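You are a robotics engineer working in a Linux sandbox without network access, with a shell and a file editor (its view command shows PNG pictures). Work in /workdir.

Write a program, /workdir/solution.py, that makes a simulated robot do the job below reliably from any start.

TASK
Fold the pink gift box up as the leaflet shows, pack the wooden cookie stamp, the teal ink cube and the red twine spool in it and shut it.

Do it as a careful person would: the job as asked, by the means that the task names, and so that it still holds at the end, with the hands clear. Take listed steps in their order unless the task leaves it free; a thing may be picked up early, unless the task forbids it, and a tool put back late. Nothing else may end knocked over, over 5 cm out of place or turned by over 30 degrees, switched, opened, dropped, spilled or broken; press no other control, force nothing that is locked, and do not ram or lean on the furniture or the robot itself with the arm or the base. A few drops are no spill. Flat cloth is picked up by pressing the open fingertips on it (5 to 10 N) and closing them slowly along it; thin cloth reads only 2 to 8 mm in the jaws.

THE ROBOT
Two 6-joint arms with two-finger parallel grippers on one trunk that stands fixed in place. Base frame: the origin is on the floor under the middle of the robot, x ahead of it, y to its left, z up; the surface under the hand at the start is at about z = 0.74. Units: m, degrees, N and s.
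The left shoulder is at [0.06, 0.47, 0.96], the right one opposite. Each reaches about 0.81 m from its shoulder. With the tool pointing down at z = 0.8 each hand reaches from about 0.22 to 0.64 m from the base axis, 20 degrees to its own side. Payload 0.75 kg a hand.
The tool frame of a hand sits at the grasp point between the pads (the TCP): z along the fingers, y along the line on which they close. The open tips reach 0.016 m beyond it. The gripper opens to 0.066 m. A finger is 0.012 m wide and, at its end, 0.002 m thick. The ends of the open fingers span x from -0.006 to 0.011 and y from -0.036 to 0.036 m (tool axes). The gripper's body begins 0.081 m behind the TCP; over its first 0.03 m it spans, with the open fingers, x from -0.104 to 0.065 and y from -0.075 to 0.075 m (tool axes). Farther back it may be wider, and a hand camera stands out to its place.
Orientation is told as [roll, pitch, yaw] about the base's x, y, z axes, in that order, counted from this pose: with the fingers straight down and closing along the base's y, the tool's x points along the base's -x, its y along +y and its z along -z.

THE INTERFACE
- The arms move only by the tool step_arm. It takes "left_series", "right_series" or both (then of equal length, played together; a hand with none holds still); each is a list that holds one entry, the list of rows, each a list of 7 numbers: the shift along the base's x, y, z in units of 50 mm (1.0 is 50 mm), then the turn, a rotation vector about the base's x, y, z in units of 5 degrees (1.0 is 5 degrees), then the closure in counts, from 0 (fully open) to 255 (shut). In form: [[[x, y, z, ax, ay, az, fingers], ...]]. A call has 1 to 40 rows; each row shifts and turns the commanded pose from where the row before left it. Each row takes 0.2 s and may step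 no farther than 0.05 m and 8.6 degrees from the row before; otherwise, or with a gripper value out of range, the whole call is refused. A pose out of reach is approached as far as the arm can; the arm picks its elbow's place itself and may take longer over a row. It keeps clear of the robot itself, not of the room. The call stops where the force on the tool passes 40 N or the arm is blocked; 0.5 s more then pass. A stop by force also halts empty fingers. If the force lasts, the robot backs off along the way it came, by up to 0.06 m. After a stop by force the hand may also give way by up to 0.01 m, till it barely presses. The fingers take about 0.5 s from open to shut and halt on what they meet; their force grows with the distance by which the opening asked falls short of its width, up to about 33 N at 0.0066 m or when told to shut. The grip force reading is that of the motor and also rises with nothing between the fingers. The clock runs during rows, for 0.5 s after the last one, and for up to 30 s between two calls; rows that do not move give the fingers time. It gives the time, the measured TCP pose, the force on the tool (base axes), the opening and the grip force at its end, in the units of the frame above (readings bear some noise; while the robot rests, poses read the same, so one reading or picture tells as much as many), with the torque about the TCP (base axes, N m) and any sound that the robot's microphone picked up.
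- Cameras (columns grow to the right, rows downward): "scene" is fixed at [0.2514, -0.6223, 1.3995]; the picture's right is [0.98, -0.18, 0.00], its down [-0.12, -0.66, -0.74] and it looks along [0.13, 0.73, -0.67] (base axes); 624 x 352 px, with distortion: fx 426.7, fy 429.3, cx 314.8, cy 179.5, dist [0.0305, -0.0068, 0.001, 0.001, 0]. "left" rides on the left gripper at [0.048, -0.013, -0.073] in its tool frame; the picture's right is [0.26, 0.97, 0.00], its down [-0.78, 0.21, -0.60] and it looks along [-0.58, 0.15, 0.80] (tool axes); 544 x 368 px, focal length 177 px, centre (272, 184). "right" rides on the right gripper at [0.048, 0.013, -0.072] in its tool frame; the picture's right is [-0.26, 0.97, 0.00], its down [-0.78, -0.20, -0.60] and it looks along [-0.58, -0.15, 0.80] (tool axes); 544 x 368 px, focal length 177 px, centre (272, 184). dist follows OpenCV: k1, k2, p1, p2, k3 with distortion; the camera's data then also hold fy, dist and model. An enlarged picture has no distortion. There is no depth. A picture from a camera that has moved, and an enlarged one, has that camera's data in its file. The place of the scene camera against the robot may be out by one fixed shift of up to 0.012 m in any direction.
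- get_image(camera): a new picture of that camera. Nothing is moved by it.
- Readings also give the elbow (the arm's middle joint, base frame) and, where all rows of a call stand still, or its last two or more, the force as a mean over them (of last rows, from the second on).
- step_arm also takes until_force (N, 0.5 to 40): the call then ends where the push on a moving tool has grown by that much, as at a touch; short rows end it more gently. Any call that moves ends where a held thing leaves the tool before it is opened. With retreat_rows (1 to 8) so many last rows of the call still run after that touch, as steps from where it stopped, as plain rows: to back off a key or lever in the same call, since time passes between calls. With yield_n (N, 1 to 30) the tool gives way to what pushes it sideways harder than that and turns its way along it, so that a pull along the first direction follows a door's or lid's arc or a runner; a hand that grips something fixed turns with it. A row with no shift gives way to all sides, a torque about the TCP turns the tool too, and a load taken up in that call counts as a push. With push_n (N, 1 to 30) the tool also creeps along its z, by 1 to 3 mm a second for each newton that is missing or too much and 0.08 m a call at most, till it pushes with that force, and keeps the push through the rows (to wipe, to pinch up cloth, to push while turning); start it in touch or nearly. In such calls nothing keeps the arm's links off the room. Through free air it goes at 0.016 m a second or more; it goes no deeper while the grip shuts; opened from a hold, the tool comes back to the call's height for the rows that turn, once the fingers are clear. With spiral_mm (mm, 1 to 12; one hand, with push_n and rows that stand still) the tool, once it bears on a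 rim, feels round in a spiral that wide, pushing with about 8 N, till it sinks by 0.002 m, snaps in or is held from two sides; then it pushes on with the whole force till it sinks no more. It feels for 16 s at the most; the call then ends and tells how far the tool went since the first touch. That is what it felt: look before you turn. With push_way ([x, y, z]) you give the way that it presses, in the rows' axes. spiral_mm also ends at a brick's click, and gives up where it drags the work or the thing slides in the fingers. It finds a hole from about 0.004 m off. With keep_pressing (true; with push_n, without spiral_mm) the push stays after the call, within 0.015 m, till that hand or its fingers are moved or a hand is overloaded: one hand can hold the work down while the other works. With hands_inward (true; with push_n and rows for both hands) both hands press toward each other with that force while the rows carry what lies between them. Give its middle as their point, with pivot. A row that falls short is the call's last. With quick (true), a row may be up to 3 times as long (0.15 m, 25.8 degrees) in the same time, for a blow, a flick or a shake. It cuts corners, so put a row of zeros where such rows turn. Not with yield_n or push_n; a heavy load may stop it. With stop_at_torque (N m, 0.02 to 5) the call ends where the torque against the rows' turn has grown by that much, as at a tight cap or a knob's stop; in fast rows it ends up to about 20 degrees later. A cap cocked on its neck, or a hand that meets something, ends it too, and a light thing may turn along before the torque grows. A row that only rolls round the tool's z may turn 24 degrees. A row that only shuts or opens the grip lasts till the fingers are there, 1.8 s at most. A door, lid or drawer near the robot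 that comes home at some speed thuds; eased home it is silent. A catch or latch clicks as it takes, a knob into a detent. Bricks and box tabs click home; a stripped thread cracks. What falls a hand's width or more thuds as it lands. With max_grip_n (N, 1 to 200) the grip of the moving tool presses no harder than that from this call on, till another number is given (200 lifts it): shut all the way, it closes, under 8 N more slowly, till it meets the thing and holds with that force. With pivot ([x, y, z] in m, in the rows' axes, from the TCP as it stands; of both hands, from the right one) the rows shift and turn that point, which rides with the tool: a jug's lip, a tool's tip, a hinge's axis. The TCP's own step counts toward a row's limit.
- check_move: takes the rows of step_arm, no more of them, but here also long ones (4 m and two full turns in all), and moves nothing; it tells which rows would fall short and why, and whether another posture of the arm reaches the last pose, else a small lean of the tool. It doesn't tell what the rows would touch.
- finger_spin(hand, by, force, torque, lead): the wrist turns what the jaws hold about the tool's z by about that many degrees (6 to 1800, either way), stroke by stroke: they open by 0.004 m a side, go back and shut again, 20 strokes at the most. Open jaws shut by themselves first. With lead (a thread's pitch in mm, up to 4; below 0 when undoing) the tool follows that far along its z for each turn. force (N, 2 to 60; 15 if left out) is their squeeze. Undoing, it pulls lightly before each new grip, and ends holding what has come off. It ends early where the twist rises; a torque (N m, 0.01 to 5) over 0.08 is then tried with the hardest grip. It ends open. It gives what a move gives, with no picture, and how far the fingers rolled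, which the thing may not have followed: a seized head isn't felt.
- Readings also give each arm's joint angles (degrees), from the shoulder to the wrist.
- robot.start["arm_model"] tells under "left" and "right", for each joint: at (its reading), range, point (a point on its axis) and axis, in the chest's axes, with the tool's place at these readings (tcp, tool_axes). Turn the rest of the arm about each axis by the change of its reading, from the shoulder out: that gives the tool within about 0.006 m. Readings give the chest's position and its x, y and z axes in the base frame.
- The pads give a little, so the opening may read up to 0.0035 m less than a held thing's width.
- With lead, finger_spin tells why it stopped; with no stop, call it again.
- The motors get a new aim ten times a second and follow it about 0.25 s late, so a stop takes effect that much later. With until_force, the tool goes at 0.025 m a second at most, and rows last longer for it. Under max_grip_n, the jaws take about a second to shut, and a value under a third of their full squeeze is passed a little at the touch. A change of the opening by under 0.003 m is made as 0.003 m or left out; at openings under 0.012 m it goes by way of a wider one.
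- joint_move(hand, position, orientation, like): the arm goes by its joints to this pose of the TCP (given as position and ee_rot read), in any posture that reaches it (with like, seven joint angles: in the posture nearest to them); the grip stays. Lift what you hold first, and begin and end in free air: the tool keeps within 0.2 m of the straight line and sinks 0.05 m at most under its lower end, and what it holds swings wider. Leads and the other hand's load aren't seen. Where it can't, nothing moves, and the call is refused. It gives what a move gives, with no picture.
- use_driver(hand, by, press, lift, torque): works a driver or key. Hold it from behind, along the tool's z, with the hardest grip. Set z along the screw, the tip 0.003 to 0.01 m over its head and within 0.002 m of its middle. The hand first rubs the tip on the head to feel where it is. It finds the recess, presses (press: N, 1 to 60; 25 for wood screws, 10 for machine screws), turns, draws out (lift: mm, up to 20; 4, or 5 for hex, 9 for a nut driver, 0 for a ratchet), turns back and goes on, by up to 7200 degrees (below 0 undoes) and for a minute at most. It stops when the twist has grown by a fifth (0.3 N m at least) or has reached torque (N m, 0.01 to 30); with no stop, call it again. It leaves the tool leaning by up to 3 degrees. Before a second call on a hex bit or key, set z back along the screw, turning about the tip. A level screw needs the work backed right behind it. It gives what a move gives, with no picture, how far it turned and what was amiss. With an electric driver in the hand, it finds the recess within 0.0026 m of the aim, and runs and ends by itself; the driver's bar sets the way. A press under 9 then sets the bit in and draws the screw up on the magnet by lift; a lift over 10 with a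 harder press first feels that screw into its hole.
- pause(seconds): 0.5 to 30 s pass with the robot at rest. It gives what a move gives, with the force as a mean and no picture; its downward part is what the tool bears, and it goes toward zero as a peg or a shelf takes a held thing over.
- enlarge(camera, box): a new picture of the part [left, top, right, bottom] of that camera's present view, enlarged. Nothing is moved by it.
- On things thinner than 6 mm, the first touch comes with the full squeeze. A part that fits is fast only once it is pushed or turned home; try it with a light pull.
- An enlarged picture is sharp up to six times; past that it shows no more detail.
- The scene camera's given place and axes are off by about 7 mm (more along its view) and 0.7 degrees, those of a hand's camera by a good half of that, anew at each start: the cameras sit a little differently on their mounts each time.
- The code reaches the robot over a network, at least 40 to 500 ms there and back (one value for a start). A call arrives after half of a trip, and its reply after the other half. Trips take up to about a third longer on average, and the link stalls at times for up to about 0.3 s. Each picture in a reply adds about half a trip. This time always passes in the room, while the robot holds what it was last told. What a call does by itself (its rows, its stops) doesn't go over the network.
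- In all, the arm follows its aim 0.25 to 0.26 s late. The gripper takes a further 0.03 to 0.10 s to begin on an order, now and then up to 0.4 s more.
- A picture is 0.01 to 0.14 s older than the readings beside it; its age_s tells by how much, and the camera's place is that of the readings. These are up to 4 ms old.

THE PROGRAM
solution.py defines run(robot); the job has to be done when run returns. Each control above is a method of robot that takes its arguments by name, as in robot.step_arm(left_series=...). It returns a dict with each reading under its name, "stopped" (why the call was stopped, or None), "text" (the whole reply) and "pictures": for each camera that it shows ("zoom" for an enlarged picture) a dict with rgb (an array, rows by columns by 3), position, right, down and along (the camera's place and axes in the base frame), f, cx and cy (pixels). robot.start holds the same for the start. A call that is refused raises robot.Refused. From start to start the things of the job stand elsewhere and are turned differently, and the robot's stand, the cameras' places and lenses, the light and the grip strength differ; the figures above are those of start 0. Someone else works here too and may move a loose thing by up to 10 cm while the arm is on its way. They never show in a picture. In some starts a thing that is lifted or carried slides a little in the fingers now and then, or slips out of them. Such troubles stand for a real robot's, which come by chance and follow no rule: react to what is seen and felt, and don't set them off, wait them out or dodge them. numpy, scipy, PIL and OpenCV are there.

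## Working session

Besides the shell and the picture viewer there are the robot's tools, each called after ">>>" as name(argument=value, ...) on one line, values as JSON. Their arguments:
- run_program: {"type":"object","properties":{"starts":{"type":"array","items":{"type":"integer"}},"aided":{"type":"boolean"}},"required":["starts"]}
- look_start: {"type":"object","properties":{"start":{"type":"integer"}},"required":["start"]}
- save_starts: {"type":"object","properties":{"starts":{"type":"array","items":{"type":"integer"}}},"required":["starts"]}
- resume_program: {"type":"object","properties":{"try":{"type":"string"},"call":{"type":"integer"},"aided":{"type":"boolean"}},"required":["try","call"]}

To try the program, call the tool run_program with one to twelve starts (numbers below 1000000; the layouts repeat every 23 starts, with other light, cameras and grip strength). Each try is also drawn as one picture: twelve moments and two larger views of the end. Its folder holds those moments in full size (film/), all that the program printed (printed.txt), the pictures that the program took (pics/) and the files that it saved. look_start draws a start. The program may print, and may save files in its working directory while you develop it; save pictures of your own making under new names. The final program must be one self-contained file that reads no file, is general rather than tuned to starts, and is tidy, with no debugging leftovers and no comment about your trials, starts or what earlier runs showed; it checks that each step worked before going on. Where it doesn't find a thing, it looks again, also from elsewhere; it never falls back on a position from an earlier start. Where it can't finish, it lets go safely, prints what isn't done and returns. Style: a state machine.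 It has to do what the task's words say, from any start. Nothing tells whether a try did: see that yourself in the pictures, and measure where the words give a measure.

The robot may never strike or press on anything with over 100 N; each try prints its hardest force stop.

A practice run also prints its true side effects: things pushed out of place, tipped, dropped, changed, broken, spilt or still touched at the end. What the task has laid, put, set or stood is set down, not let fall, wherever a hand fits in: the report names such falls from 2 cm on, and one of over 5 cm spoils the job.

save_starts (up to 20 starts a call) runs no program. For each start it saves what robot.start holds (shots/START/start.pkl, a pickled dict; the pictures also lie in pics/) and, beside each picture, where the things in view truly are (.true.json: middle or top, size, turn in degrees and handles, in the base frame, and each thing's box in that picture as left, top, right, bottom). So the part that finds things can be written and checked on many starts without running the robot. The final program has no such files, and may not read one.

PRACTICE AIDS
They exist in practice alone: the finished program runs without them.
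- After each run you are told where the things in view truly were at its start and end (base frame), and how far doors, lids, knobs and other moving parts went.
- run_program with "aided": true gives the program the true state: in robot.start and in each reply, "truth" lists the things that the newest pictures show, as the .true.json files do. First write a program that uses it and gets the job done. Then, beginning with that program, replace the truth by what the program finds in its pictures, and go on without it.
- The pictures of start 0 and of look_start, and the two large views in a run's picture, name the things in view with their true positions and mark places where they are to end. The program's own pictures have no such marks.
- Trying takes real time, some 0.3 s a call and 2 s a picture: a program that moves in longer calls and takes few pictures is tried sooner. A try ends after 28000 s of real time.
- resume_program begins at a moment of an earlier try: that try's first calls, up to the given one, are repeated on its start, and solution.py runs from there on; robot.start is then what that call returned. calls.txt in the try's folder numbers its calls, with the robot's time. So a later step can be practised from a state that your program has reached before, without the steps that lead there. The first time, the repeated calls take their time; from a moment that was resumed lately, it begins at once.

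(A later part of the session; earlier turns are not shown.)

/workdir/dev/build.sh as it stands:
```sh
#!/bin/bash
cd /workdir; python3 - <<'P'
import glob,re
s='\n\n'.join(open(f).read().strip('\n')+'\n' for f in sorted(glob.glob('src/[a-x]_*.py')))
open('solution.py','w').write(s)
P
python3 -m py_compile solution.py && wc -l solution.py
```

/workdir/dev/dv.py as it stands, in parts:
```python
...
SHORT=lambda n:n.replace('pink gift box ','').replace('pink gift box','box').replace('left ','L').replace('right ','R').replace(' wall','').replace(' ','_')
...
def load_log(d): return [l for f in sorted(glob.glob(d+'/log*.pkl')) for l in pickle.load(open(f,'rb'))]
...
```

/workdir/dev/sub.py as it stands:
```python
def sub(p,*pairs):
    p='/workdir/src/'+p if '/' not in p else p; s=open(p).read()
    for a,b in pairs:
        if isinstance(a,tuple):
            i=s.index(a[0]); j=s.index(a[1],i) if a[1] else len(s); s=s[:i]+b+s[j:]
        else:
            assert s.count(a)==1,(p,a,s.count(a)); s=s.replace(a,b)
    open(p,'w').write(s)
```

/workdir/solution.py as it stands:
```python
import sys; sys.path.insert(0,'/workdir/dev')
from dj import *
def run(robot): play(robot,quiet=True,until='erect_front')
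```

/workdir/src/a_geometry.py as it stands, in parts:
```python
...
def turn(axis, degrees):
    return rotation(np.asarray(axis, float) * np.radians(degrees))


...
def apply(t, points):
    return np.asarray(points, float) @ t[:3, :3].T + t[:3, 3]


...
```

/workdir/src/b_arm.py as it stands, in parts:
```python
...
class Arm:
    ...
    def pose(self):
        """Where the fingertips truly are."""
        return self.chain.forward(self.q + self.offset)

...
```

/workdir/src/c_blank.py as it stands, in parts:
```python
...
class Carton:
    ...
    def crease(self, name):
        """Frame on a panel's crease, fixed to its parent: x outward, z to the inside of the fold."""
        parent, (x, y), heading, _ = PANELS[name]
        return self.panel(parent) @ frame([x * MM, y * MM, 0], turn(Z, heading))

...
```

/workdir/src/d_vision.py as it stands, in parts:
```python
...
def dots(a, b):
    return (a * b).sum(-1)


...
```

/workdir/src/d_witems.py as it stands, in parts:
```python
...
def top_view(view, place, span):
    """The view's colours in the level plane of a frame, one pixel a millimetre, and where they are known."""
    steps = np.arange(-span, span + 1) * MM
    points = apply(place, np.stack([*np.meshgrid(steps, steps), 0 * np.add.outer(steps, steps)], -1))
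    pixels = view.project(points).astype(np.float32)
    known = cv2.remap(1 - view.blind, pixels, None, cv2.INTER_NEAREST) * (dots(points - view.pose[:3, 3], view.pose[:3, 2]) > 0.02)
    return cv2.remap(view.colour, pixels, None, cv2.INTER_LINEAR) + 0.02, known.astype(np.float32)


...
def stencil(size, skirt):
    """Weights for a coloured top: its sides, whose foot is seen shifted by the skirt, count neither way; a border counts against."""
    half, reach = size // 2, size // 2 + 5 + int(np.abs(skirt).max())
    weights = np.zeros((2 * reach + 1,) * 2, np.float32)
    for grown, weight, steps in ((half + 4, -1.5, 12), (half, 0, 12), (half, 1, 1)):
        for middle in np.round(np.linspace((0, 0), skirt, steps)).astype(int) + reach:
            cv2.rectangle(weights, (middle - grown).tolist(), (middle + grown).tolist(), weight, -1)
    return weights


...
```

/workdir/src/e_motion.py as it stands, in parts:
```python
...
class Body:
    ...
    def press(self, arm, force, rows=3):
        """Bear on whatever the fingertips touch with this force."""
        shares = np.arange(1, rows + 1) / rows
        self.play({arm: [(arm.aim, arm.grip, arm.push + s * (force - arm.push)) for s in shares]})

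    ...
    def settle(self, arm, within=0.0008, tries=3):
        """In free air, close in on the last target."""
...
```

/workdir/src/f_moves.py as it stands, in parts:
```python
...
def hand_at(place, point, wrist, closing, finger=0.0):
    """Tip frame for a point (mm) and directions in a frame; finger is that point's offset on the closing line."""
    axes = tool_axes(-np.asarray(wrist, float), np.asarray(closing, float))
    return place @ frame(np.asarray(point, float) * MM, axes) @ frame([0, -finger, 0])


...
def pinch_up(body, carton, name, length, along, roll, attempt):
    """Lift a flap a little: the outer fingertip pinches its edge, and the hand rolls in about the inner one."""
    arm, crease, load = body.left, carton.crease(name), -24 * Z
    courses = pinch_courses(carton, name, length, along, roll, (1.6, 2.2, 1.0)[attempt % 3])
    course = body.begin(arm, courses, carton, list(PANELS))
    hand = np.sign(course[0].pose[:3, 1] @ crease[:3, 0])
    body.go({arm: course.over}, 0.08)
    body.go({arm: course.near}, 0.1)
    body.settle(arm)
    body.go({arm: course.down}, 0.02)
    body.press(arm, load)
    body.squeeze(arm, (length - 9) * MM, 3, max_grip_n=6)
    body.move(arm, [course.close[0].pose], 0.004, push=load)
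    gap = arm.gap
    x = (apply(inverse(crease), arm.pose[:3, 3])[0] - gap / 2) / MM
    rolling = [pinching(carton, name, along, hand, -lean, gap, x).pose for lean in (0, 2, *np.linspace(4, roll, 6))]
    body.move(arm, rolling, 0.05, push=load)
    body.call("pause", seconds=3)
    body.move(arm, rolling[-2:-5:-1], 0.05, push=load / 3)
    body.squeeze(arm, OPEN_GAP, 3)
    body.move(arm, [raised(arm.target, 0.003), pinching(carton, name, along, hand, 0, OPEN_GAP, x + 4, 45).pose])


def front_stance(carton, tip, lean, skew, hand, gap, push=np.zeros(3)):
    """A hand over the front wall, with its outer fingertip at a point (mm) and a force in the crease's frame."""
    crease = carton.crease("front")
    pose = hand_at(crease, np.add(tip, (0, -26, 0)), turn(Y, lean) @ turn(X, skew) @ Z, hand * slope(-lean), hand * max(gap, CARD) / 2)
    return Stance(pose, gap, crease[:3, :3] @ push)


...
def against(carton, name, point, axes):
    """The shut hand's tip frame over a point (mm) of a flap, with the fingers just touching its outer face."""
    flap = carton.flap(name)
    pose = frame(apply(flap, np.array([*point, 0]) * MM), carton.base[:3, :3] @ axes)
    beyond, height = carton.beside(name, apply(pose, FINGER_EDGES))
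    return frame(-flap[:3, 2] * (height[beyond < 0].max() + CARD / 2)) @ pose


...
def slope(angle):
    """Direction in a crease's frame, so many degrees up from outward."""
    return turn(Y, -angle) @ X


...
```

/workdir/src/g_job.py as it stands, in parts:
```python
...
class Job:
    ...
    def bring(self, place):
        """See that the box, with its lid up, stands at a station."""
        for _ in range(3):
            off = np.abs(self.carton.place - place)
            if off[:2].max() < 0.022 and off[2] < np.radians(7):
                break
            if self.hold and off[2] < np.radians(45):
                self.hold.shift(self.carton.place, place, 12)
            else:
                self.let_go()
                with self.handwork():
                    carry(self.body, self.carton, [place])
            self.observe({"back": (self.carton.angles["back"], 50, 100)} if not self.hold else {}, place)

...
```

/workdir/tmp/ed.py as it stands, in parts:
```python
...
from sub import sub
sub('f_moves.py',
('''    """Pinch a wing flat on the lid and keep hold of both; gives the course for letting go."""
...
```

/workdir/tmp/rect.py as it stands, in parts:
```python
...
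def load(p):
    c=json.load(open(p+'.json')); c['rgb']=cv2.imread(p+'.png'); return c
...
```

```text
truly, at the start (base frame, m): pink gift box middle [0.322, 0.173, 0.741], turned -59.0 degrees; wooden cookie stamp middle [0.501, -0.157, 0.753], turned 132.0 degrees; pink gift box inside top [0.325, 0.175, 0.743], turned -59.0 degrees; teal ink cube middle [0.446, -0.207, 0.753], turned 132.0 degrees; red twine spool middle [0.39, -0.257, 0.753], turned 132.0 degrees; pink gift box front wall middle [0.245, 0.126, 0.741], turned to 0.0 degrees (shut 90.0, open 0.0); pink gift box right outer wall middle [0.387, 0.066, 0.741], turned to -0.0 degrees (shut 90.0, open 0.0); pink gift box back wall middle [0.399, 0.22, 0.741], turned to -0.0 degrees (shut 90.0, open 0.0); pink gift box right front ear middle [0.306, 0.027, 0.741], turned to -0.0 degrees (shut 90.0, open 0.0); pink gift box right wall top middle [0.405, 0.036, 0.741], turned to 0.0 degrees (shut 90.0, open 0.0); pink gift box right back ear middle [0.458, 0.12, 0.741], turned to 0.0 degrees (shut 90.0, open 0.0); pink gift box left outer wall middle [0.257, 0.279, 0.741], turned to -0.0 degrees (shut 90.0, open 0.0); pink gift box left front ear middle [0.185, 0.225, 0.741], turned to -0.0 degrees (shut 90.0, open 0.0); pink gift box right inner wall middle [0.423, 0.007, 0.741], turned to 0.0 degrees (shut 90.0, open 0.0); pink gift box left back ear middle [0.337, 0.318, 0.741], turned to 0.0 degrees (shut 90.0, open 0.0); pink gift box left wall top middle [0.239, 0.309, 0.741], turned to 0.0 degrees (shut 90.0, open 0.0)
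truly, at the end (base frame, m): pink gift box middle [0.352, 0.232, 0.741], turned -153.0 degrees; pink gift box inside top [0.354, 0.228, 0.743], turned -153.0 degrees; teal ink cube middle [0.446, -0.207, 0.753], turned 132.0 degrees; red twine spool middle [0.39, -0.257, 0.753], turned 132.0 degrees; pink gift box right lid wing middle [0.301, 0.1, 0.857], turned to 1.3 degrees (shut 90.0, open 0.0); pink gift box tuck flap middle [0.406, 0.125, 0.938], turned to 0.3 degrees (shut 90.0, open 0.0); pink gift box lid middle [0.395, 0.147, 0.856], turned to 0.8 degrees (shut 90.0, open 0.0); pink gift box right back ear middle [0.279, 0.118, 0.77], turned to -1.0 degrees (shut 90.0, open 0.0); pink gift box right outer wall middle [0.24, 0.175, 0.742], turned to 0.0 degrees (shut 90.0, open 0.0); pink gift box right wall top middle [0.209, 0.16, 0.742], turned to -0.1 degrees (shut 90.0, open 0.0); pink gift box right inner wall middle [0.179, 0.144, 0.742], turned to 0.1 degrees (shut 90.0, open 0.0); pink gift box back wall middle [0.383, 0.171, 0.772], turned to 72.2 degrees (shut 90.0, open 0.0); pink gift box right front ear middle [0.209, 0.257, 0.754], turned to 1.2 degrees (shut 90.0, open 0.0); pink gift box left lid wing middle [0.489, 0.194, 0.857], turned to -2.8 degrees (shut 90.0, open 0.0); pink gift box front wall middle [0.312, 0.31, 0.754], turned to 23.3 degrees (shut 90.0, open 0.0); narrow kit tray middle [0.446, -0.207, 0.745], turned 132.0 degrees
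truly, parts that move: pink gift box front wall turns from 90 (shut) to 0 (open) degrees: 0 at the start, 0 to 46.3 on the way, 23.3 at the end; pink gift box right outer wall turns from 90 (shut) to 0 (open) degrees: -0 at the start, -1.7 to 0.1 on the way, 0 at the end; pink gift box back wall turns from 90 (shut) to 0 (open) degrees: -0 at the start, -0 to 86.8 on the way, 72.2 at the end; pink gift box right front ear turns from 90 (shut) to 0 (open) degrees: -0 at the start, -0 to 1.4 on the way, 1.2 at the end; pink gift box right wall top turns from 90 (shut) to 0 (open) degrees: 0 at the start, -0.2 to 0.3 on the way, -0.1 at the end; pink gift box right back ear turns from 90 (shut) to 0 (open) degrees: 0 at the start, -1.1 to 0.3 on the way, -1 at the end; pink gift box left outer wall turns from 90 (shut) to 0 (open) degrees: -0 at the start, -0 to 0.4 on the way, 0.1 at the end; pink gift box left front ear turns from 90 (shut) to 0 (open) degrees: -0 at the start, -0 to 1 on the way, 0.9 at the end
[188 362s] end, real 521s

start 82: the program ran to its end; ended at 434 s after 207 calls; force stops 0; side effects: none; picture: runs/092_start82/film.png
truly, at the start (base frame, m): pink gift box middle [0.37, 0.134, 0.741], turned -61.0 degrees; wooden cookie stamp middle [0.403, -0.183, 0.753], turned -64.0 degrees; pink gift box inside top [0.373, 0.136, 0.743], turned -61.0 degrees; teal ink cube middle [0.471, -0.15, 0.753], turned -64.0 degrees; red twine spool middle [0.538, -0.118, 0.753], turned -64.0 degrees; pink gift box front wall middle [0.291, 0.09, 0.741], turned to 0.0 degrees (shut 90.0, open 0.0); pink gift box right front ear middle [0.349, -0.011, 0.741], turned to -0.0 degrees (shut 90.0, open 0.0); narrow kit tray middle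 [0.471, -0.15, 0.745], turned -64.0 degrees; pink gift box left outer wall middle [0.309, 0.243, 0.741], turned to -0.0 degrees (shut 90.0, open 0.0); pink gift box left front ear middle [0.235, 0.192, 0.741], turned to -0.0 degrees (shut 90.0, open 0.0); pink gift box back wall middle [0.449, 0.179, 0.741], turned to -0.0 degrees (shut 90.0, open 0.0); pink gift box right inner wall middle [0.465, -0.035, 0.741], turned to 0.0 degrees (shut 90.0, open 0.0); pink gift box right outer wall middle [0.431, 0.025, 0.741], turned to -0.0 degrees (shut 90.0, open 0.0); pink gift box right wall top middle [0.448, -0.005, 0.741], turned to 0.0 degrees (shut 90.0, open 0.0); pink gift box left wall top middle [0.292, 0.274, 0.741], turned to 0.0 degrees (shut 90.0, open 0.0); pink gift box left back ear middle [0.391, 0.279, 0.741], turned to 0.0 degrees (shut 90.0, open 0.0)
truly, at the end (base frame, m): pink gift box middle [0.357, 0.236, 0.741], turned -152.0 degrees; wooden cookie stamp middle [0.403, -0.183, 0.753], turned -64.0 degrees; pink gift box inside top [0.359, 0.232, 0.743], turned -152.0 degrees; teal ink cube middle [0.471, -0.15, 0.753], turned -64.0 degrees; red twine spool middle [0.538, -0.118, 0.753], turned -64.0 degrees; pink gift box right lid wing middle [0.305, 0.108, 0.859], turned to 1.0 degrees (shut 90.0, open 0.0); pink gift box right front ear middle [0.214, 0.258, 0.754], turned to 1.3 degrees (shut 90.0, open 0.0); pink gift box tuck flap middle [0.408, 0.139, 0.941], turned to 0.4 degrees (shut 90.0, open 0.0); pink gift box lid middle [0.399, 0.157, 0.858], turned to 2.4 degrees (shut 90.0, open 0.0); pink gift box right outer wall middle [0.247, 0.177, 0.742], turned to 0.0 degrees (shut 90.0, open 0.0); pink gift box right wall top middle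 [0.216, 0.161, 0.742], turned to -0.3 degrees (shut 90.0, open 0.0); pink gift box right back ear middle [0.286, 0.121, 0.77], turned to -1.4 degrees (shut 90.0, open 0.0); pink gift box front wall middle [0.316, 0.313, 0.754], turned to 23.2 degrees (shut 90.0, open 0.0); pink gift box right inner wall middle [0.185, 0.145, 0.742], turned to 0.3 degrees (shut 90.0, open 0.0); pink gift box back wall middle [0.389, 0.176, 0.772], turned to 74.3 degrees (shut 90.0, open 0.0); pink gift box left lid wing middle [0.493, 0.205, 0.858], turned to -2.8 degrees (shut 90.0, open 0.0)
truly, parts that move: pink gift box front wall turns from 90 (shut) to 0 (open) degrees: 0 at the start, 0 to 46.3 on the way, 23.2 at the end; pink gift box right front ear turns from 90 (shut) to 0 (open) degrees: -0 at the start, -0 to 1.4 on the way, 1.3 at the end; pink gift box left outer wall turns from 90 (shut) to 0 (open) degrees: -0 at the start, -0 to 0.5 on the way, 0.1 at the end; pink gift box left front ear turns from 90 (shut) to 0 (open) degrees: -0 at the start, -0 to 0.4 on the way, 0.4 at the end; pink gift box back wall turns from 90 (shut) to 0 (open) degrees: -0 at the start, -0 to 84.5 on the way, 74.3 at the end; pink gift box right inner wall turns from 90 (shut) to 0 (open) degrees: 0 at the start, 0 to 1 on the way, 0.3 at the end; pink gift box right outer wall turns from 90 (shut) to 0 (open) degrees: -0 at the start, -1.8 to 0.2 on the way, 0 at the end; pink gift box right wall top turns from 90 (shut) to 0 (open) degrees: 0 at the start, -0.3 to 0.3 on the way, -0.3 at the end
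[207 433s] end, real 603s
```

```bash
cd /workdir
cat > dev/pinches.py <<'E'
import sys; sys.path.insert(0,'/workdir/dev')
from dv import *
for d in sorted(sum((glob.glob('/workdir/runs/%s_*'%r) for r in sys.argv[1:]),[])):
    log=load_log(d); S,_=pickle.load(open(d+'/states.pkl','rb')); out=[]
    for n,(name,kw,r) in enumerate(log):
        if kw.get('max_grip_n')==6:
            P=pickle.loads(S[n-1])[0]['left']
            T={SHORT(t['name']):t for t in r.get('truth',[])}
            m=next(j for j in range(n+1,n+30) if log[j][0]=='get_image')
            after={SHORT(t['name']):t for t in log[m][2].get('truth',[])}
            k='front' if T.get('back',{}).get('now',0)>30 or after.get('back',{}).get('now',0)>30 else 'Llid_wing'
            tips=[apply(P.pose,[0,s*.033,0]) for s in(1,-1)]
            out.append('%s g%s z%.1f/%.1f F%d a%.0f'%(k[0],'>'.join('%.1f'%(log[n+j][2]['left_finger_gap']*1e3) for j in range(3)),*[(t[2]-TABLE)*1e3 for t in tips],log[n-1][2]['left_ft_force'][2],after.get(k,{}).get('now',-9)))
    print(d[-2:],' | '.join(out))
E
python3 dev/pinches.py 092; for d in runs/092_*; do echo -n "${d##*start}: "; grep -o "\] [a-z_]*" $d/trace.txt | cut -c3- | grep -v "^end\|^row" | uniq -c | awk '{printf "%s%s ", $2, ($1>1? "x"$1:"")}'; echo; done
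```

```text
73 L g57.3>57.3>53.8 z-0.5/1.6 F21 a18 | f g62.8>62.8>62.1 z2.0/-0.0 F15 a10 | f g62.1>62.1>59.1 z2.1/0.5 F14 a21
75 L g57.7>57.7>54.4 z4.1/2.2 F18 a19 | f g59.9>59.9>54.0 z3.7/2.1 F22 a0 | f g62.2>62.2>61.4 z3.7/1.2 F19 a9 | f g61.4>61.4>59.9 z3.8/1.9 F19 a22
79 L g60.0>59.8>56.6 z3.0/1.0 F17 a19 | f g53.0>52.9>52.5 z5.0/2.7 F18 a-0 | f g63.9>63.8>62.9 z3.3/0.6 F17 a12 | f g62.7>62.6>60.7 z3.2/0.8 F15 a24
80 L g58.0>57.8>55.1 z3.4/1.3 F20 a19 | f g63.4>63.4>62.3 z3.4/1.0 F20 a10 | f g62.4>62.4>60.8 z3.7/1.4 F15 a24
81 L g59.7>59.7>55.9 z3.2/0.9 F19 a18 | f g63.2>62.9>62.1 z3.2/1.3 F16 a10 | f g62.4>62.4>60.8 z3.3/1.0 F13 a23
82 L g59.1>58.8>55.2 z3.2/1.1 F17 a18 | f g64.2>64.2>63.3 z3.5/1.6 F16 a10 | f g61.2>61.2>59.7 z3.5/1.4 F23 a23
83 L g58.7>58.5>55.7 z2.3/4.4 F21 a19 | f g63.1>62.9>62.0 z4.3/2.1 F22 a10 | f g61.4>61.4>59.8 z4.5/2.1 F19 a23
84 L g57.0>57.0>53.6 z1.0/3.0 F24 a17 | f g54.6>54.9>52.5 z4.7/2.4 F22 a0 | f g64.0>61.2>61.2 z2.5/0.0 F20 a11 | f g62.3>62.3>60.2 z2.9/0.6 F16 a24
86 L g58.1>58.1>52.2 z1.6/3.4 F19 a18 | f g62.3>62.3>61.6 z4.1/1.8 F21 a9 | f g62.3>61.9>60.5 z4.3/2.0 F19 a22
88 L g60.1>59.7>56.2 z3.9/1.6 F19 a19 | f g63.6>63.6>62.8 z3.9/2.1 F20 a10 | f g60.1>60.1>58.9 z3.6/1.6 F16 a23
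73: find_box calibrate find_items errx3 lay_outx2 crease_wing raise_back crease_frontx2 erect_front 
75: find_box calibrate find_items errx3 lay_outx2 crease_wing raise_back crease_frontx3 erect_front 
79: find_box calibrate find_items errx3 lay_out crease_wing raise_back crease_frontx3 erect_front 
80: find_box calibrate find_items errx3 lay_out crease_wing raise_back crease_frontx2 erect_front 
81: find_box calibrate find_items errx3 lay_out crease_wing raise_back crease_frontx2 erect_front 
82: find_box calibrate find_items errx3 lay_outx2 crease_wing raise_back crease_frontx2 erect_front 
83: find_box calibrate find_box calibrate find_items errx3 lay_outx2 crease_wing raise_back crease_frontx2 erect_front 
84: find_box calibrate find_items errx3 lay_outx2 crease_wing raise_back crease_frontx3 erect_front 
86: find_box calibrate find_items errx3 lay_outx2 crease_wing raise_back crease_frontx2 erect_front 
88: find_box calibrate find_items errx3 lay_out crease_wing raise_back crease_frontx2 erect_front 
```

```bash
cd /workdir; cat dev/calls.py | head -30; python3 dev/calls.py 2>&1 | tail -2; sed -n 12,40p runs/092_start79/trace.txt | cut -c1-200; grep -n "calib" -A0 runs/092_start83/trace.txt
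```

```text
import sys; sys.path.insert(0,'/workdir/dev')
from dv import *
# calls.py side [first:last] [run]: readings after each call
a=sys.argv[1:]; side=a[0]; run=a[2] if len(a)>2 else lastrun(); log=load_log(run)
for i,(n,kw,r) in eval('list(enumerate(log))[%s]'%(a[1] if len(a)>1 else ':')):
    if side+'_position' not in r: print(i,n,kw.get('camera','')); continue
    rows=len((kw.get(side+'_series') or [[]])[0])
    print(i,n[:5],rows,'p',(np.array(r[side+'_position'])*1e3).round(1),'r',r[side+'_ee_rot'],'F',r[side+'_ft_force'],'g%.1f/%.1f'%(r[side+'_finger_gap']*1e3,r[side+'_gripper_force']),' '.join('%s=%.0f'%(SHORT(t['name']),t['now']) for t in r.get('truth',[]) if abs(t.get('now',0))>1.5),r.get('stopped') or '')
                         ~^^^
IndexError: list index out of range
     Lw=19 |350 211 18  ~ 0.96 err 0.3 -1.0 -0.2  chk 0.88/252
[82 143s] raise_back
     B=74 Lw=-3 |294 237 -1  ~ 0.96 0.95 0.94 err 0.4 -1.0 -0.0  chk 0.87/311
[118 229s] crease_front
     B=75 |353 240 -62  ~ 0.95 0.97 0.98 err -0.5 -0.3 -0.2  chk 0.91/148
  [146] row 3 (left hand): the force on the tool passed its limit at 40 N (the readings are from a
crease_front: a hand was stopped on its way
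     F=-0 B=75 |352 240 -62  ~ 0.96 0.97 0.97 err 0.8 -0.5 0.0  chk 1.00/87
[164 307s] crease_front
     F=12 B=73 |353 239 -62  ~ 0.95 0.97 0.97 err 0.7 0.3 0.1  chk 1.00/88
[188 355s] crease_front
     F=24 B=73 |352 238 -62  ~ 0.95 0.97 0.96 err 0.5 -0.0 -0.1  chk 1.00/85
[211 399s] erect_front STOP
[211 399s] end, real 576s
2:[6 4s] calibrate
3:  calib 10 misfit 0.25 [[-1.8, -0.0, -0.0, 3.3, 0.6, -1.0], [-0.2, 0.0, 0.2, -0.8, -0.1, -1.1]]
--
5:[66 118s] calibrate
6:  calib 14 misfit 0.28 [[-1.7, -0.4, 0.3, 3.5, 0.6, -0.7], [0.0, -0.1, 0.3, -0.8, -0.1, -1.0]]
```

```bash
cd /workdir; python3 dev/calls.py left 135:150 092_start79 | cut -c1-150;  python3 dev/calls.py left 166:180 092_start79 | cut -c1-150; grep -A4 "crease_front$" runs/092_start84/trace.txt runs/092_start75/trace.txt -h | cut -c1-120 | head -24
```

```text
[139 280s] crease_front
     B=76 |356 240 -62  ~ 0.99 0.99 0.99 err -1.0 -0.9 0.1  chk 0.92/116
     F=0 B=74 |358 236 -63  ~ 0.96 0.98 0.97 err 0.3 -0.5 0.1  chk 1.00/79
[183 369s] crease_front
     F=11 B=74 |358 236 -63  ~ 0.95 0.97 0.97 err 0.3 -0.3 0.1  chk 1.00/80
[208 420s] crease_front
     F=24 B=73 |358 236 -63  ~ 0.95 0.97 0.98 err -0.0 -0.5 0.1  chk 1.00/75
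[231 471s] erect_front STOP
[231 471s] end, real 667s
--
[134 270s] crease_front
     B=76 |356 240 -62  ~ 0.99 1.00 0.99 err -1.3 -0.1 -0.0  chk 0.94/138
     F=0 B=74 |357 240 -62  ~ 0.97 0.98 0.98 err 0.0 0.5 0.2  chk 1.00/79
[181 363s] crease_front
     F=9 B=73 |360 235 -62  ~ 0.95 0.97 0.97 err -0.2 0.9 0.1  chk 1.00/79
[205 412s] crease_front
     F=22 B=73 |361 233 -62  ~ 0.95 0.97 0.98 err -0.8 0.7 0.1  chk 1.00/80
[228 463s] erect_front STOP
[228 463s] end, real 666s
```

```bash
cd /workdir; python3 dev/calls.py left 134:150 runs/092_start79 2>&1| cut -c1-130;  python3 dev/calls.py left 166:180 runs/092_start79 2>&1 | cut -c1-130
```

```text
134 get_image left
135 step_ 15 p [463.9 308.1 955.3] r [-34.9, -0.2, -46.8] F [-10.1, 1.5, -1.0] g66.0/0.0 Llid_wing=-3 back=75 
136 pause 0 p [464.1 308.1 955.3] r [-34.9, -0.2, -46.8] F [-9.4, 0.9, -1.6] g66.0/0.1 Llid_wing=-3 back=75 
137 get_image left
138 step_ 20 p [319.6 327.7 804. ] r [1.1, 0.6, -154.5] F [5.7, -1.3, -4.4] g66.0/0.0 back=75 
139 pause 0 p [319.5 327.7 804. ] r [1.1, 0.6, -154.5] F [4.8, -1.9, -4.5] g66.0/0.1 back=75 
140 get_image left
141 step_ 4 p [319.6 326.9 763. ] r [1.3, 0.6, -154.8] F [-2.6, 1.7, 3.3] g66.0/0.0 back=75 
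142 step_ 1 p [320.8 326.9 762.4] r [1.4, 0.8, -154.8] F [-3.3, 2.5, 2.9] g66.0/0.1 back=75 
143 step_ 2 p [319.5 326.3 762.8] r [1.2, 0.2, -154.8] F [-0.5, 1.0, -5.1] g66.0/0.2 back=75 
144 step_ 2 p [321.7 324.4 760.2] r [2.0, 0.6, -155.0] F [-1.7, 3.2, 9.3] g66.0/0.0 back=75 
145 step_ 3 p [321.1 324.8 759.7] r [1.7, 0.8, -155.0] F [5.0, -1.6, 18.4] g65.1/0.0 back=75 
146 step_ 3 p [317.9 329.9 758.6] r [0.9, 0.2, -154.8] F [-1.0, 0.0, 1.3] g53.0/1.3 back=75 stopped in row 3 (left hand): the forc
147 step_ 0 p [317.8 330.  758.7] r [0.9, 0.2, -154.9] F [-1.9, 0.0, -0.7] g52.9/0.6 back=75 
148 step_ 3 p [317.7 330.3 758.7] r [0.7, 0.2, -154.8] F [0.3, 1.2, -3.5] g52.5/0.1 back=75 
149 step_ 3 p [317.4 329.7 759. ] r [0.9, 0.1, -155.2] F [2.4, -1.6, -5.6] g65.6/0.1 back=75 
166 pause 0 p [318.7 327.7 802.3] r [1.8, 0.4, -154.4] F [4.8, -3.5, -3.7] g65.6/0.1 back=75 
167 get_image left
168 step_ 4 p [318.  328.4 762.6] r [1.8, 0.2, -154.7] F [-4.5, 2.4, 3.1] g65.6/0.0 back=75 
169 step_ 1 p [318.5 327.5 762.4] r [1.9, 0.3, -154.5] F [-2.8, 3.5, 3.1] g65.6/0.1 back=75 
170 step_ 2 p [320.4 326.4 762.5] r [2.0, 0.4, -154.5] F [-4.4, 2.3, 1.8] g65.6/0.2 back=75 
171 step_ 2 p [320.8 326.1 758.3] r [1.9, 0.4, -154.5] F [-4.2, 2.8, 3.2] g65.6/0.0 back=75 
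172 step_ 3 p [320.5 326.1 757.8] r [2.1, 0.5, -154.6] F [4.2, 0.0, 17.5] g65.5/0.1 back=75 
173 step_ 3 p [320.5 326.2 757.6] r [2.3, 0.6, -154.6] F [4.8, -1.3, 16.3] g63.9/3.7 back=75 
174 step_ 3 p [320.8 326.  757.9] r [1.7, 0.4, -154.6] F [-5.2, 4.1, 19.6] g63.8/7.9 back=75 
175 step_ 8 p [327.3 317.7 771. ] r [-23.5, 0.0, -154.4] F [-5.8, 5.5, 18.2] g62.9/5.0 front=26 back=75 
176 pause 0 p [327.4 317.6 771.1] r [-23.7, 0.1, -154.4] F [-5.3, 5.6, 19.1] g62.7/4.8 front=27 back=75 
177 step_ 3 p [323.1 322.9 765.8] r [-12.1, 0.1, -154.6] F [2.8, -2.4, 1.0] g58.8/4.9 front=14 back=74 
178 step_ 3 p [322.8 323.2 766.1] r [-12.2, 0.0, -154.6] F [-1.1, 0.6, 1.5] g65.6/0.0 front=12 back=73 
179 step_ 3 p [319.2 329.6 804.9] r [-0.5, 0.5, -154.8] F [4.9, -3.5, -3.1] g65.8/0.0 front=12 back=73 
```

```bash
cd /workdir; cat > dev/drift.py <<'E'
import sys; sys.path.insert(0,'/workdir/dev')
from dv import *
for d in sorted(sum((glob.glob('/workdir/runs/%s_*'%r) for r in sys.argv[1:]),[])):
    log=load_log(d); S,_=pickle.load(open(d+'/states.pkl','rb')); out=[]
    for n,(name,kw,r) in enumerate(log):
        if kw.get('max_grip_n')==6:
            def off(j):
                P=pickle.loads(S[j])[0]['left']; T=pickle.loads(S[n])[0]['left'].target
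                o=T[:3,1]*(1 if T[2,1]<0 else -1)
                return (P.pose[:3,3]-T[:3,3])@o*1e3
            out.append('%.1f,%.1f,%.1f g%.0f'%(off(n-2),off(n-1),off(n),r['left_finger_gap']*1e3))
    print(d[-2:],' | '.join(out))
E
python3 dev/drift.py 092
```

```text
73 1.4,1.1,-2.5 g57 | -0.3,-0.1,-0.6 g63 | -2.9,-1.0,-1.6 g62
75 0.1,-0.1,-2.2 g58 | 1.5,1.7,0.2 g60 | -0.1,-0.4,-1.3 g62 | -0.6,-1.4,-2.3 g61
79 -1.0,-0.9,-2.9 g60 | -3.2,-2.5,3.7 g53 | -0.7,-0.6,-0.5 g64 | -0.4,-0.9,-1.3 g63
80 0.5,0.6,-2.2 g58 | -0.1,-2.0,-2.7 g63 | 0.0,-1.2,-2.0 g62
81 -0.7,-1.8,-3.5 g60 | -1.9,-0.7,-1.4 g63 | -1.8,-1.7,-1.7 g62
82 -1.8,-1.3,-3.1 g59 | -3.3,-1.6,-1.8 g64 | 0.7,0.5,-0.6 g61
83 0.2,0.1,-3.2 g59 | 0.2,0.2,-0.9 g63 | -0.1,-0.4,-1.4 g61
84 1.2,1.3,-2.9 g57 | -2.9,-2.4,2.6 g55 | 1.9,1.8,1.8 g64 | -0.3,-0.9,-1.4 g62
86 0.1,0.1,-3.6 g58 | -0.2,-0.6,-1.5 g62 | -0.5,-0.5,-1.2 g62
88 -2.2,-2.3,-4.8 g60 | -1.0,-1.1,-1.7 g64 | 1.5,1.6,0.5 g60
```

```bash
cd /workdir; python3 - <<'P'
import sys; sys.path.insert(0,'dev')
from sub import sub
sub('f_moves.py',
('''    body.go({arm: course.near}, 0.1)
    body.settle(arm)
    body.go({arm: course.down}, 0.02)
    body.press(arm, load)
''','''    for _ in range(3):
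        body.go({arm: course.near}, 0.1)
        body.settle(arm)
        body.go({arm: course.down}, 0.02)
        if abs((arm.pose - arm.target)[:3, 3] @ crease[:3, 0]) < 0.0018:
            break
    body.press(arm, load)
'''))
P
bash dev/build.sh; head -32 solution.py | cut -c1-130; python3 dev/dry.py 2>&1 | tail -3; grep -n "open(\|import \|pickle\|truth" solution.py; awk 'length>130' solution.py | wc -l; cp solution.py keep/solution_093.py
```

```text
2393 solution.py
"""Folds the pink gift box, packs the stamp, the ink cube and the twine spool in it, and shuts it.

The class Job, near the end, is the state machine. Both hands first look at the flat blank from many sides, which
calibrates arms and cameras. The left hand then does the folding while the right one holds the box: back wall, front
wall, and for each side its ears, its outer wall and its inner wall, till the tabs click. The items are set in one by
one, by way of a spot between the hands where the left one cannot reach them. Last come tuck, wings and lid.
A model of the box is fitted to new pictures after each step, and a step that has not worked is done again.

Lengths are in metres and angles in degrees, but for joint angles and the box's yaw (radians) and where mm are named.
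"""

import re
from collections import Counter
from contextlib import contextmanager, suppress
from copy import copy
from itertools import product
from typing import NamedTuple

import cv2
import numpy as np
from scipy.ndimage import map_coordinates
from scipy.spatial.distance import cdist
from scipy.spatial.transform import Rotation

MM = 0.001
TABLE = 0.74
CARD = 0.003
SIDES = ("left", "right")
X, Y, Z = np.eye(3)
DOWN = np.diag([-1.0, 1.0, -1.0])          # tool axes with the fingers straight down
TIP = np.array([0.0025, 0.0, 0.016])       # middle of the fingertips in the tool frame
OPEN_GAP = 0.066
Not done: folding the box, packing the teal ink cube, packing the red twine spool, packing the wooden cookie stamp, shutting the lid. The step lay_out did not work.
12:import re
13:from collections import Counter
14:from contextlib import contextmanager, suppress
15:from copy import copy
16:from itertools import product
17:from typing import NamedTuple
19:import cv2
20:import numpy as np
21:from scipy.ndimage import map_coordinates
22:from scipy.spatial.distance import cdist
23:from scipy.spatial.transform import Rotation
3
```

```bash
cd /workdir; python3 dev/dry.py 2>&1 | sort | uniq -c | cut -c1-150; python3 dev/dry.py 16 2>&1 | grep -E "^[a-z_ ]+: |Error|Not done|end, real" | cut -c1-150; awk 'length>130 {print FILENAME": "FNR": "length}' src/*.py
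```

```text
      1 Not done: folding the box, packing the teal ink cube, packing the red twine spool, packing the wooden cookie stamp, shutting the lid. The step
Not done: the lid is down, but a flap sticks out.
[526 999s] end, real 59s
src/d_witems.py: 29: 131
src/d_witems.py: 38: 133
src/f_moves.py: 69: 135
```

```bash
cd /workdir; python3 - <<'P'
import sys; sys.path.insert(0,'dev')
from sub import sub
sub('d_witems.py',
('''    known = cv2.remap(1 - view.blind, pixels, None, cv2.INTER_NEAREST) * (dots(points - view.pose[:3, 3], view.pose[:3, 2]) > 0.02)
''','''    ahead = dots(points - view.pose[:3, 3], view.pose[:3, 2]) > 0.02
    known = cv2.remap(1 - view.blind, pixels, None, cv2.INTER_NEAREST) * ahead
'''),
('''    """Weights for a coloured top: its sides, whose foot is seen shifted by the skirt, count neither way; a border counts against."""
''','''    """Weights for a coloured top: its sides, whose foot is seen shifted by the skirt, count neither way;
    a border counts against."""
'''))
sub('f_moves.py',
('''    pose = hand_at(crease, np.add(tip, (0, -26, 0)), turn(Y, lean) @ turn(X, skew) @ Z, hand * slope(-lean), hand * max(gap, CARD) / 2)
''','''    wrist = turn(Y, lean) @ turn(X, skew) @ Z
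    pose = hand_at(crease, np.add(tip, (0, -26, 0)), wrist, hand * slope(-lean), hand * max(gap, CARD) / 2)
'''))
P
bash dev/build.sh; python3 dev/dry.py 16 2>&1 | grep -E "^[a-z_ ]+: |Error|Not done|end, real" | cut -c1-150; python3 dev/dry.py 2>&1 | cut -c1-100; cp solution.py keep/solution_093.py; df -h /workdir | tail -1
```

```text
2396 solution.py
Not done: the lid is down, but a flap sticks out.
[526 999s] end, real 64s
Not done: folding the box, packing the teal ink cube, packing the red twine spool, packing the woode
/dev/vda        252G   11G   71G  13% /
```

>>> run_program(starts=[20,21,22,92,93,94,95,96,97,98,99,100])

```text
start 20: the program ran to its end; ended at 1736 s after 845 calls; force stops 0; side effects: none; picture: runs/093_start20/film.png
truly, at the start (base frame, m): pink gift box middle [0.327, 0.113, 0.741], turned -77.0 degrees; wooden cookie stamp middle [0.549, -0.312, 0.753], turned 17.0 degrees; pink gift box inside top [0.331, 0.114, 0.743], turned -77.0 degrees; teal ink cube middle [0.527, -0.241, 0.753], turned 17.0 degrees; red twine spool middle [0.505, -0.169, 0.753], turned 17.0 degrees; pink gift box back wall middle [0.416, 0.134, 0.741], turned to -0.0 degrees (shut 90.0, open 0.0); pink gift box front wall middle [0.24, 0.092, 0.741], turned to 0.0 degrees (shut 90.0, open 0.0); pink gift box left outer wall middle [0.298, 0.235, 0.741], turned to -0.0 degrees (shut 90.0, open 0.0); pink gift box right outer wall middle [0.356, -0.009, 0.741], turned to -0.0 degrees (shut 90.0, open 0.0); pink gift box left back ear middle [0.387, 0.247, 0.741], turned to 0.0 degrees (shut 90.0, open 0.0); pink gift box left front ear middle [0.214, 0.205, 0.741], turned to -0.0 degrees (shut 90.0, open 0.0); pink gift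 box right back ear middle [0.441, 0.021, 0.741], turned to 0.0 degrees (shut 90.0, open 0.0); pink gift box left wall top middle [0.29, 0.269, 0.741], turned to 0.0 degrees (shut 90.0, open 0.0); pink gift box right front ear middle [0.268, -0.021, 0.741], turned to -0.0 degrees (shut 90.0, open 0.0); pink gift box right wall top middle [0.364, -0.043, 0.741], turned to 0.0 degrees (shut 90.0, open 0.0); pink gift box lid middle [0.502, 0.155, 0.741], turned to -0.0 degrees (shut 90.0, open 0.0)
truly, at the end (base frame, m): pink gift box middle [0.339, 0.267, 0.741], turned -156.0 degrees; wooden cookie stamp middle [0.549, -0.312, 0.753], turned 17.0 degrees; pink gift box inside top [0.34, 0.264, 0.743], turned -156.0 degrees; teal ink cube middle [0.527, -0.241, 0.753], turned 17.0 degrees; pink gift box front wall middle [0.315, 0.322, 0.773], turned to 88.3 degrees (shut 90.0, open 0.0); pink gift box tuck flap middle [0.38, 0.173, 0.942], turned to 0.6 degrees (shut 90.0, open 0.0); pink gift box left inner wall middle [0.433, 0.309, 0.807], turned to 71.5 degrees (shut 90.0, open 0.0); pink gift box left front ear middle [0.409, 0.335, 0.772], turned to 85.5 degrees (shut 90.0, open 0.0); pink gift box lid middle [0.373, 0.189, 0.859], turned to 2.3 degrees (shut 90.0, open 0.0); pink gift box left lid wing middle [0.47, 0.23, 0.859], turned to -2.4 degrees (shut 90.0, open 0.0); pink gift box right front ear middle [0.206, 0.287, 0.771], turned to -26.8 degrees (shut 90.0, open 0.0); pink gift box left outer wall middle [0.442, 0.313, 0.766], turned to 51.3 degrees (shut 90.0, open 0.0); pink gift box left back ear middle [0.438, 0.266, 0.777], turned to 88.9 degrees (shut 90.0, open 0.0); pink gift box right lid wing middle [0.276, 0.147, 0.86], turned to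 1.4 degrees (shut 90.0, open 0.0); pink gift box back wall middle [0.365, 0.206, 0.772], turned to 76.1 degrees (shut 90.0, open 0.0); pink gift box right outer wall middle [0.224, 0.217, 0.742], turned to 0.4 degrees (shut 90.0, open 0.0)
truly, parts that move: pink gift box back wall turns from 90 (shut) to 0 (open) degrees: -0 at the start, -0 to 88.8 on the way, 76.1 at the end; pink gift box front wall turns from 90 (shut) to 0 (open) degrees: 0 at the start, 0 to 154.6 on the way, 88.3 at the end; pink gift box left outer wall turns from 90 (shut) to 0 (open) degrees: -0 at the start, -1.7 to 90.5 on the way, 51.3 at the end; pink gift box right outer wall turns from 90 (shut) to 0 (open) degrees: -0 at the start, -0.8 to 2.5 on the way, 0.4 at the end; pink gift box left back ear turns from 90 (shut) to 0 (open) degrees: 0 at the start, -1.6 to 162 on the way, 88.9 at the end; pink gift box left front ear turns from 90 (shut) to 0 (open) degrees: -0 at the start, -52.4 to 140.1 on the way, 85.5 at the end; pink gift box right back ear turns from 90 (shut) to 0 (open) degrees: 0 at the start, -1.7 to 0.2 on the way, -0.9 at the end; pink gift box left wall top turns from 90 (shut) to 0 (open) degrees: 0 at the start, 0 to 70.6 on the way, 39.8 at the end
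Not done: folding the box, packing the teal ink cube, packing the red twine spool, packing the wooden cookie stamp, shutting the lid. The step square_walls did not work.

start 21: the program ran to its end; ended at 1623 s after 736 calls; force stops 0; side effects: none; picture: runs/093_start21/film.png
truly, at the start (base frame, m): pink gift box middle [0.436, 0.227, 0.741], turned -46.0 degrees; wooden cookie stamp middle [0.292, -0.114, 0.753], turned -84.0 degrees; pink gift box inside top [0.438, 0.23, 0.743], turned -46.0 degrees; teal ink cube middle [0.367, -0.106, 0.753], turned -84.0 degrees; red twine spool middle [0.441, -0.098, 0.753], turned -84.0 degrees; narrow kit tray middle [0.367, -0.106, 0.745], turned -84.0 degrees; pink gift box front wall middle [0.371, 0.164, 0.741], turned to 0.0 degrees (shut 90.0, open 0.0); pink gift box left front ear middle [0.291, 0.248, 0.741], turned to -0.0 degrees (shut 90.0, open 0.0); pink gift box left outer wall middle [0.348, 0.316, 0.741], turned to -0.0 degrees (shut 90.0, open 0.0); pink gift box left wall top middle [0.324, 0.341, 0.741], turned to 0.0 degrees (shut 90.0, open 0.0); pink gift box right front ear middle [0.453, 0.082, 0.741], turned to -0.0 degrees (shut 90.0, open 0.0); pink gift box left inner wall middle [0.3, 0.366, 0.741], turned to 0.0 degrees (shut 90.0, open 0.0); pink gift box back wall middle [0.5, 0.29, 0.741], turned to -0.0 degrees (shut 90.0, open 0.0); pink gift box left back ear middle [0.418, 0.372, 0.741], turned to 0.0 degrees (shut 90.0, open 0.0); pink gift box right outer wall middle [0.523, 0.138, 0.741], turned to -0.0 degrees (shut 90.0, open 0.0); pink gift box right wall top middle [0.547, 0.113, 0.741], turned to 0.0 degrees (shut 90.0, open 0.0)
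truly, at the end (base frame, m): pink gift box right wall top middle [0.39, 0.307, 0.805], turned to 81.1 degrees (shut 90.0, open 0.0); pink gift box right lid wing middle [0.387, 0.294, 0.779], turned to 103.3 degrees (shut 90.0, open 0.0); pink gift box right outer wall middle [0.391, 0.31, 0.773], turned to 89.6 degrees (shut 90.0, open 0.0); pink gift box right inner wall middle [0.39, 0.303, 0.775], turned to 98.1 degrees (shut 90.0, open 0.0); pink gift box lid middle [0.375, 0.218, 0.802], turned to 91.5 degrees (shut 90.0, open 0.0); pink gift box back wall middle [0.318, 0.227, 0.773], turned to 90.8 degrees (shut 90.0, open 0.0); narrow kit tray middle [0.363, -0.108, 0.745], turned -84.0 degrees; pink gift box front wall middle [0.434, 0.208, 0.773], turned to 89.3 degrees (shut 90.0, open 0.0); pink gift box left wall top middle [0.361, 0.129, 0.805], turned to 81.2 degrees (shut 90.0, open 0.0); pink gift box left lid wing middle [0.362, 0.142, 0.779], turned to 103.3 degrees (shut 90.0, open 0.0); pink gift box left inner wall middle [0.362, 0.133, 0.775], turned to 98.0 degrees (shut 90.0, open 0.0); pink gift box left outer wall middle [0.361, 0.126, 0.773], turned to 89.6 degrees (shut 90.0, open 0.0)
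truly, parts that move: pink gift box front wall turns from 90 (shut) to 0 (open) degrees: 0 at the start, 0 to 154.2 on the way, 89.3 at the end; pink gift box left front ear turns from 90 (shut) to 0 (open) degrees: -0 at the start, -50.7 to 138.8 on the way, 89.5 at the end; pink gift box left outer wall turns from 90 (shut) to 0 (open) degrees: -0 at the start, -0 to 90.4 on the way, 89.6 at the end; pink gift box left wall top turns from 90 (shut) to 0 (open) degrees: 0 at the start, 0 to 98.9 on the way, 81.2 at the end; pink gift box right front ear turns from 90 (shut) to 0 (open) degrees: -0 at the start, -50.7 to 142.9 on the way, 89.5 at the end; pink gift box left inner wall turns from 90 (shut) to 0 (open) degrees: 0 at the start, 0 to 111.1 on the way, 98 at the end; pink gift box back wall turns from 90 (shut) to 0 (open) degrees: -0 at the start, -0 to 91.2 on the way, 90.8 at the end; pink gift box left back ear turns from 90 (shut) to 0 (open) degrees: 0 at the start, -3.2 to 158.3 on the way, 89.5 at the end
The box is packed and shut.

start 22: the program ran to its end; ended at 1488 s after 739 calls; force stops 0; side effects: none; picture: runs/093_start22/film.png
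truly, at the start (base frame, m): pink gift box middle [0.351, 0.13, 0.741], turned -153.0 degrees; wooden cookie stamp middle [0.447, -0.292, 0.753], turned 66.0 degrees; pink gift box inside top [0.353, 0.127, 0.743], turned -153.0 degrees; teal ink cube middle [0.378, -0.261, 0.753], turned 66.0 degrees; red twine spool middle [0.31, -0.231, 0.753], turned 66.0 degrees; narrow kit tray middle [0.378, -0.261, 0.745], turned 66.0 degrees; pink gift box back wall middle [0.392, 0.05, 0.741], turned to -0.0 degrees (shut 90.0, open 0.0); pink gift box right outer wall middle [0.24, 0.073, 0.741], turned to -0.0 degrees (shut 90.0, open 0.0); pink gift box right back ear middle [0.288, -0.002, 0.741], turned to 0.0 degrees (shut 90.0, open 0.0); pink gift box right lid wing middle [0.34, -0.078, 0.741], turned to 0.0 degrees (shut 90.0, open 0.0); pink gift box front wall middle [0.31, 0.211, 0.741], turned to 0.0 degrees (shut 90.0, open 0.0); pink gift box tuck flap middle [0.472, -0.105, 0.741], turned to -0.0 degrees (shut 90.0, open 0.0); pink gift box right wall top middle [0.209, 0.057, 0.741], turned to 0.0 degrees (shut 90.0, open 0.0); pink gift box right front ear middle [0.207, 0.157, 0.741], turned to -0.0 degrees (shut 90.0, open 0.0); pink gift box left outer wall middle [0.462, 0.188, 0.741], turned to -0.0 degrees (shut 90.0, open 0.0); pink gift box left back ear middle [0.495, 0.104, 0.741], turned to 0.0 degrees (shut 90.0, open 0.0)
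truly, at the end (base frame, m): pink gift box right wall top middle [0.373, 0.312, 0.805], turned to 80.5 degrees (shut 90.0, open 0.0); pink gift box right lid wing middle [0.37, 0.299, 0.779], turned to 103.3 degrees (shut 90.0, open 0.0); pink gift box right outer wall middle [0.373, 0.316, 0.773], turned to 89.6 degrees (shut 90.0, open 0.0); pink gift box right inner wall middle [0.372, 0.309, 0.775], turned to 98.8 degrees (shut 90.0, open 0.0); narrow kit tray middle [0.377, -0.261, 0.745], turned 66.0 degrees; pink gift box lid middle [0.359, 0.223, 0.802], turned to 91.5 degrees (shut 90.0, open 0.0); pink gift box back wall middle [0.302, 0.232, 0.773], turned to 90.8 degrees (shut 90.0, open 0.0); pink gift box front wall middle [0.418, 0.214, 0.773], turned to 89.4 degrees (shut 90.0, open 0.0); pink gift box left wall top middle [0.346, 0.134, 0.805], turned to 81.1 degrees (shut 90.0, open 0.0); pink gift box left inner wall middle [0.347, 0.138, 0.775], turned to 98.2 degrees (shut 90.0, open 0.0); pink gift box left outer wall middle [0.346, 0.131, 0.773], turned to 89.6 degrees (shut 90.0, open 0.0)
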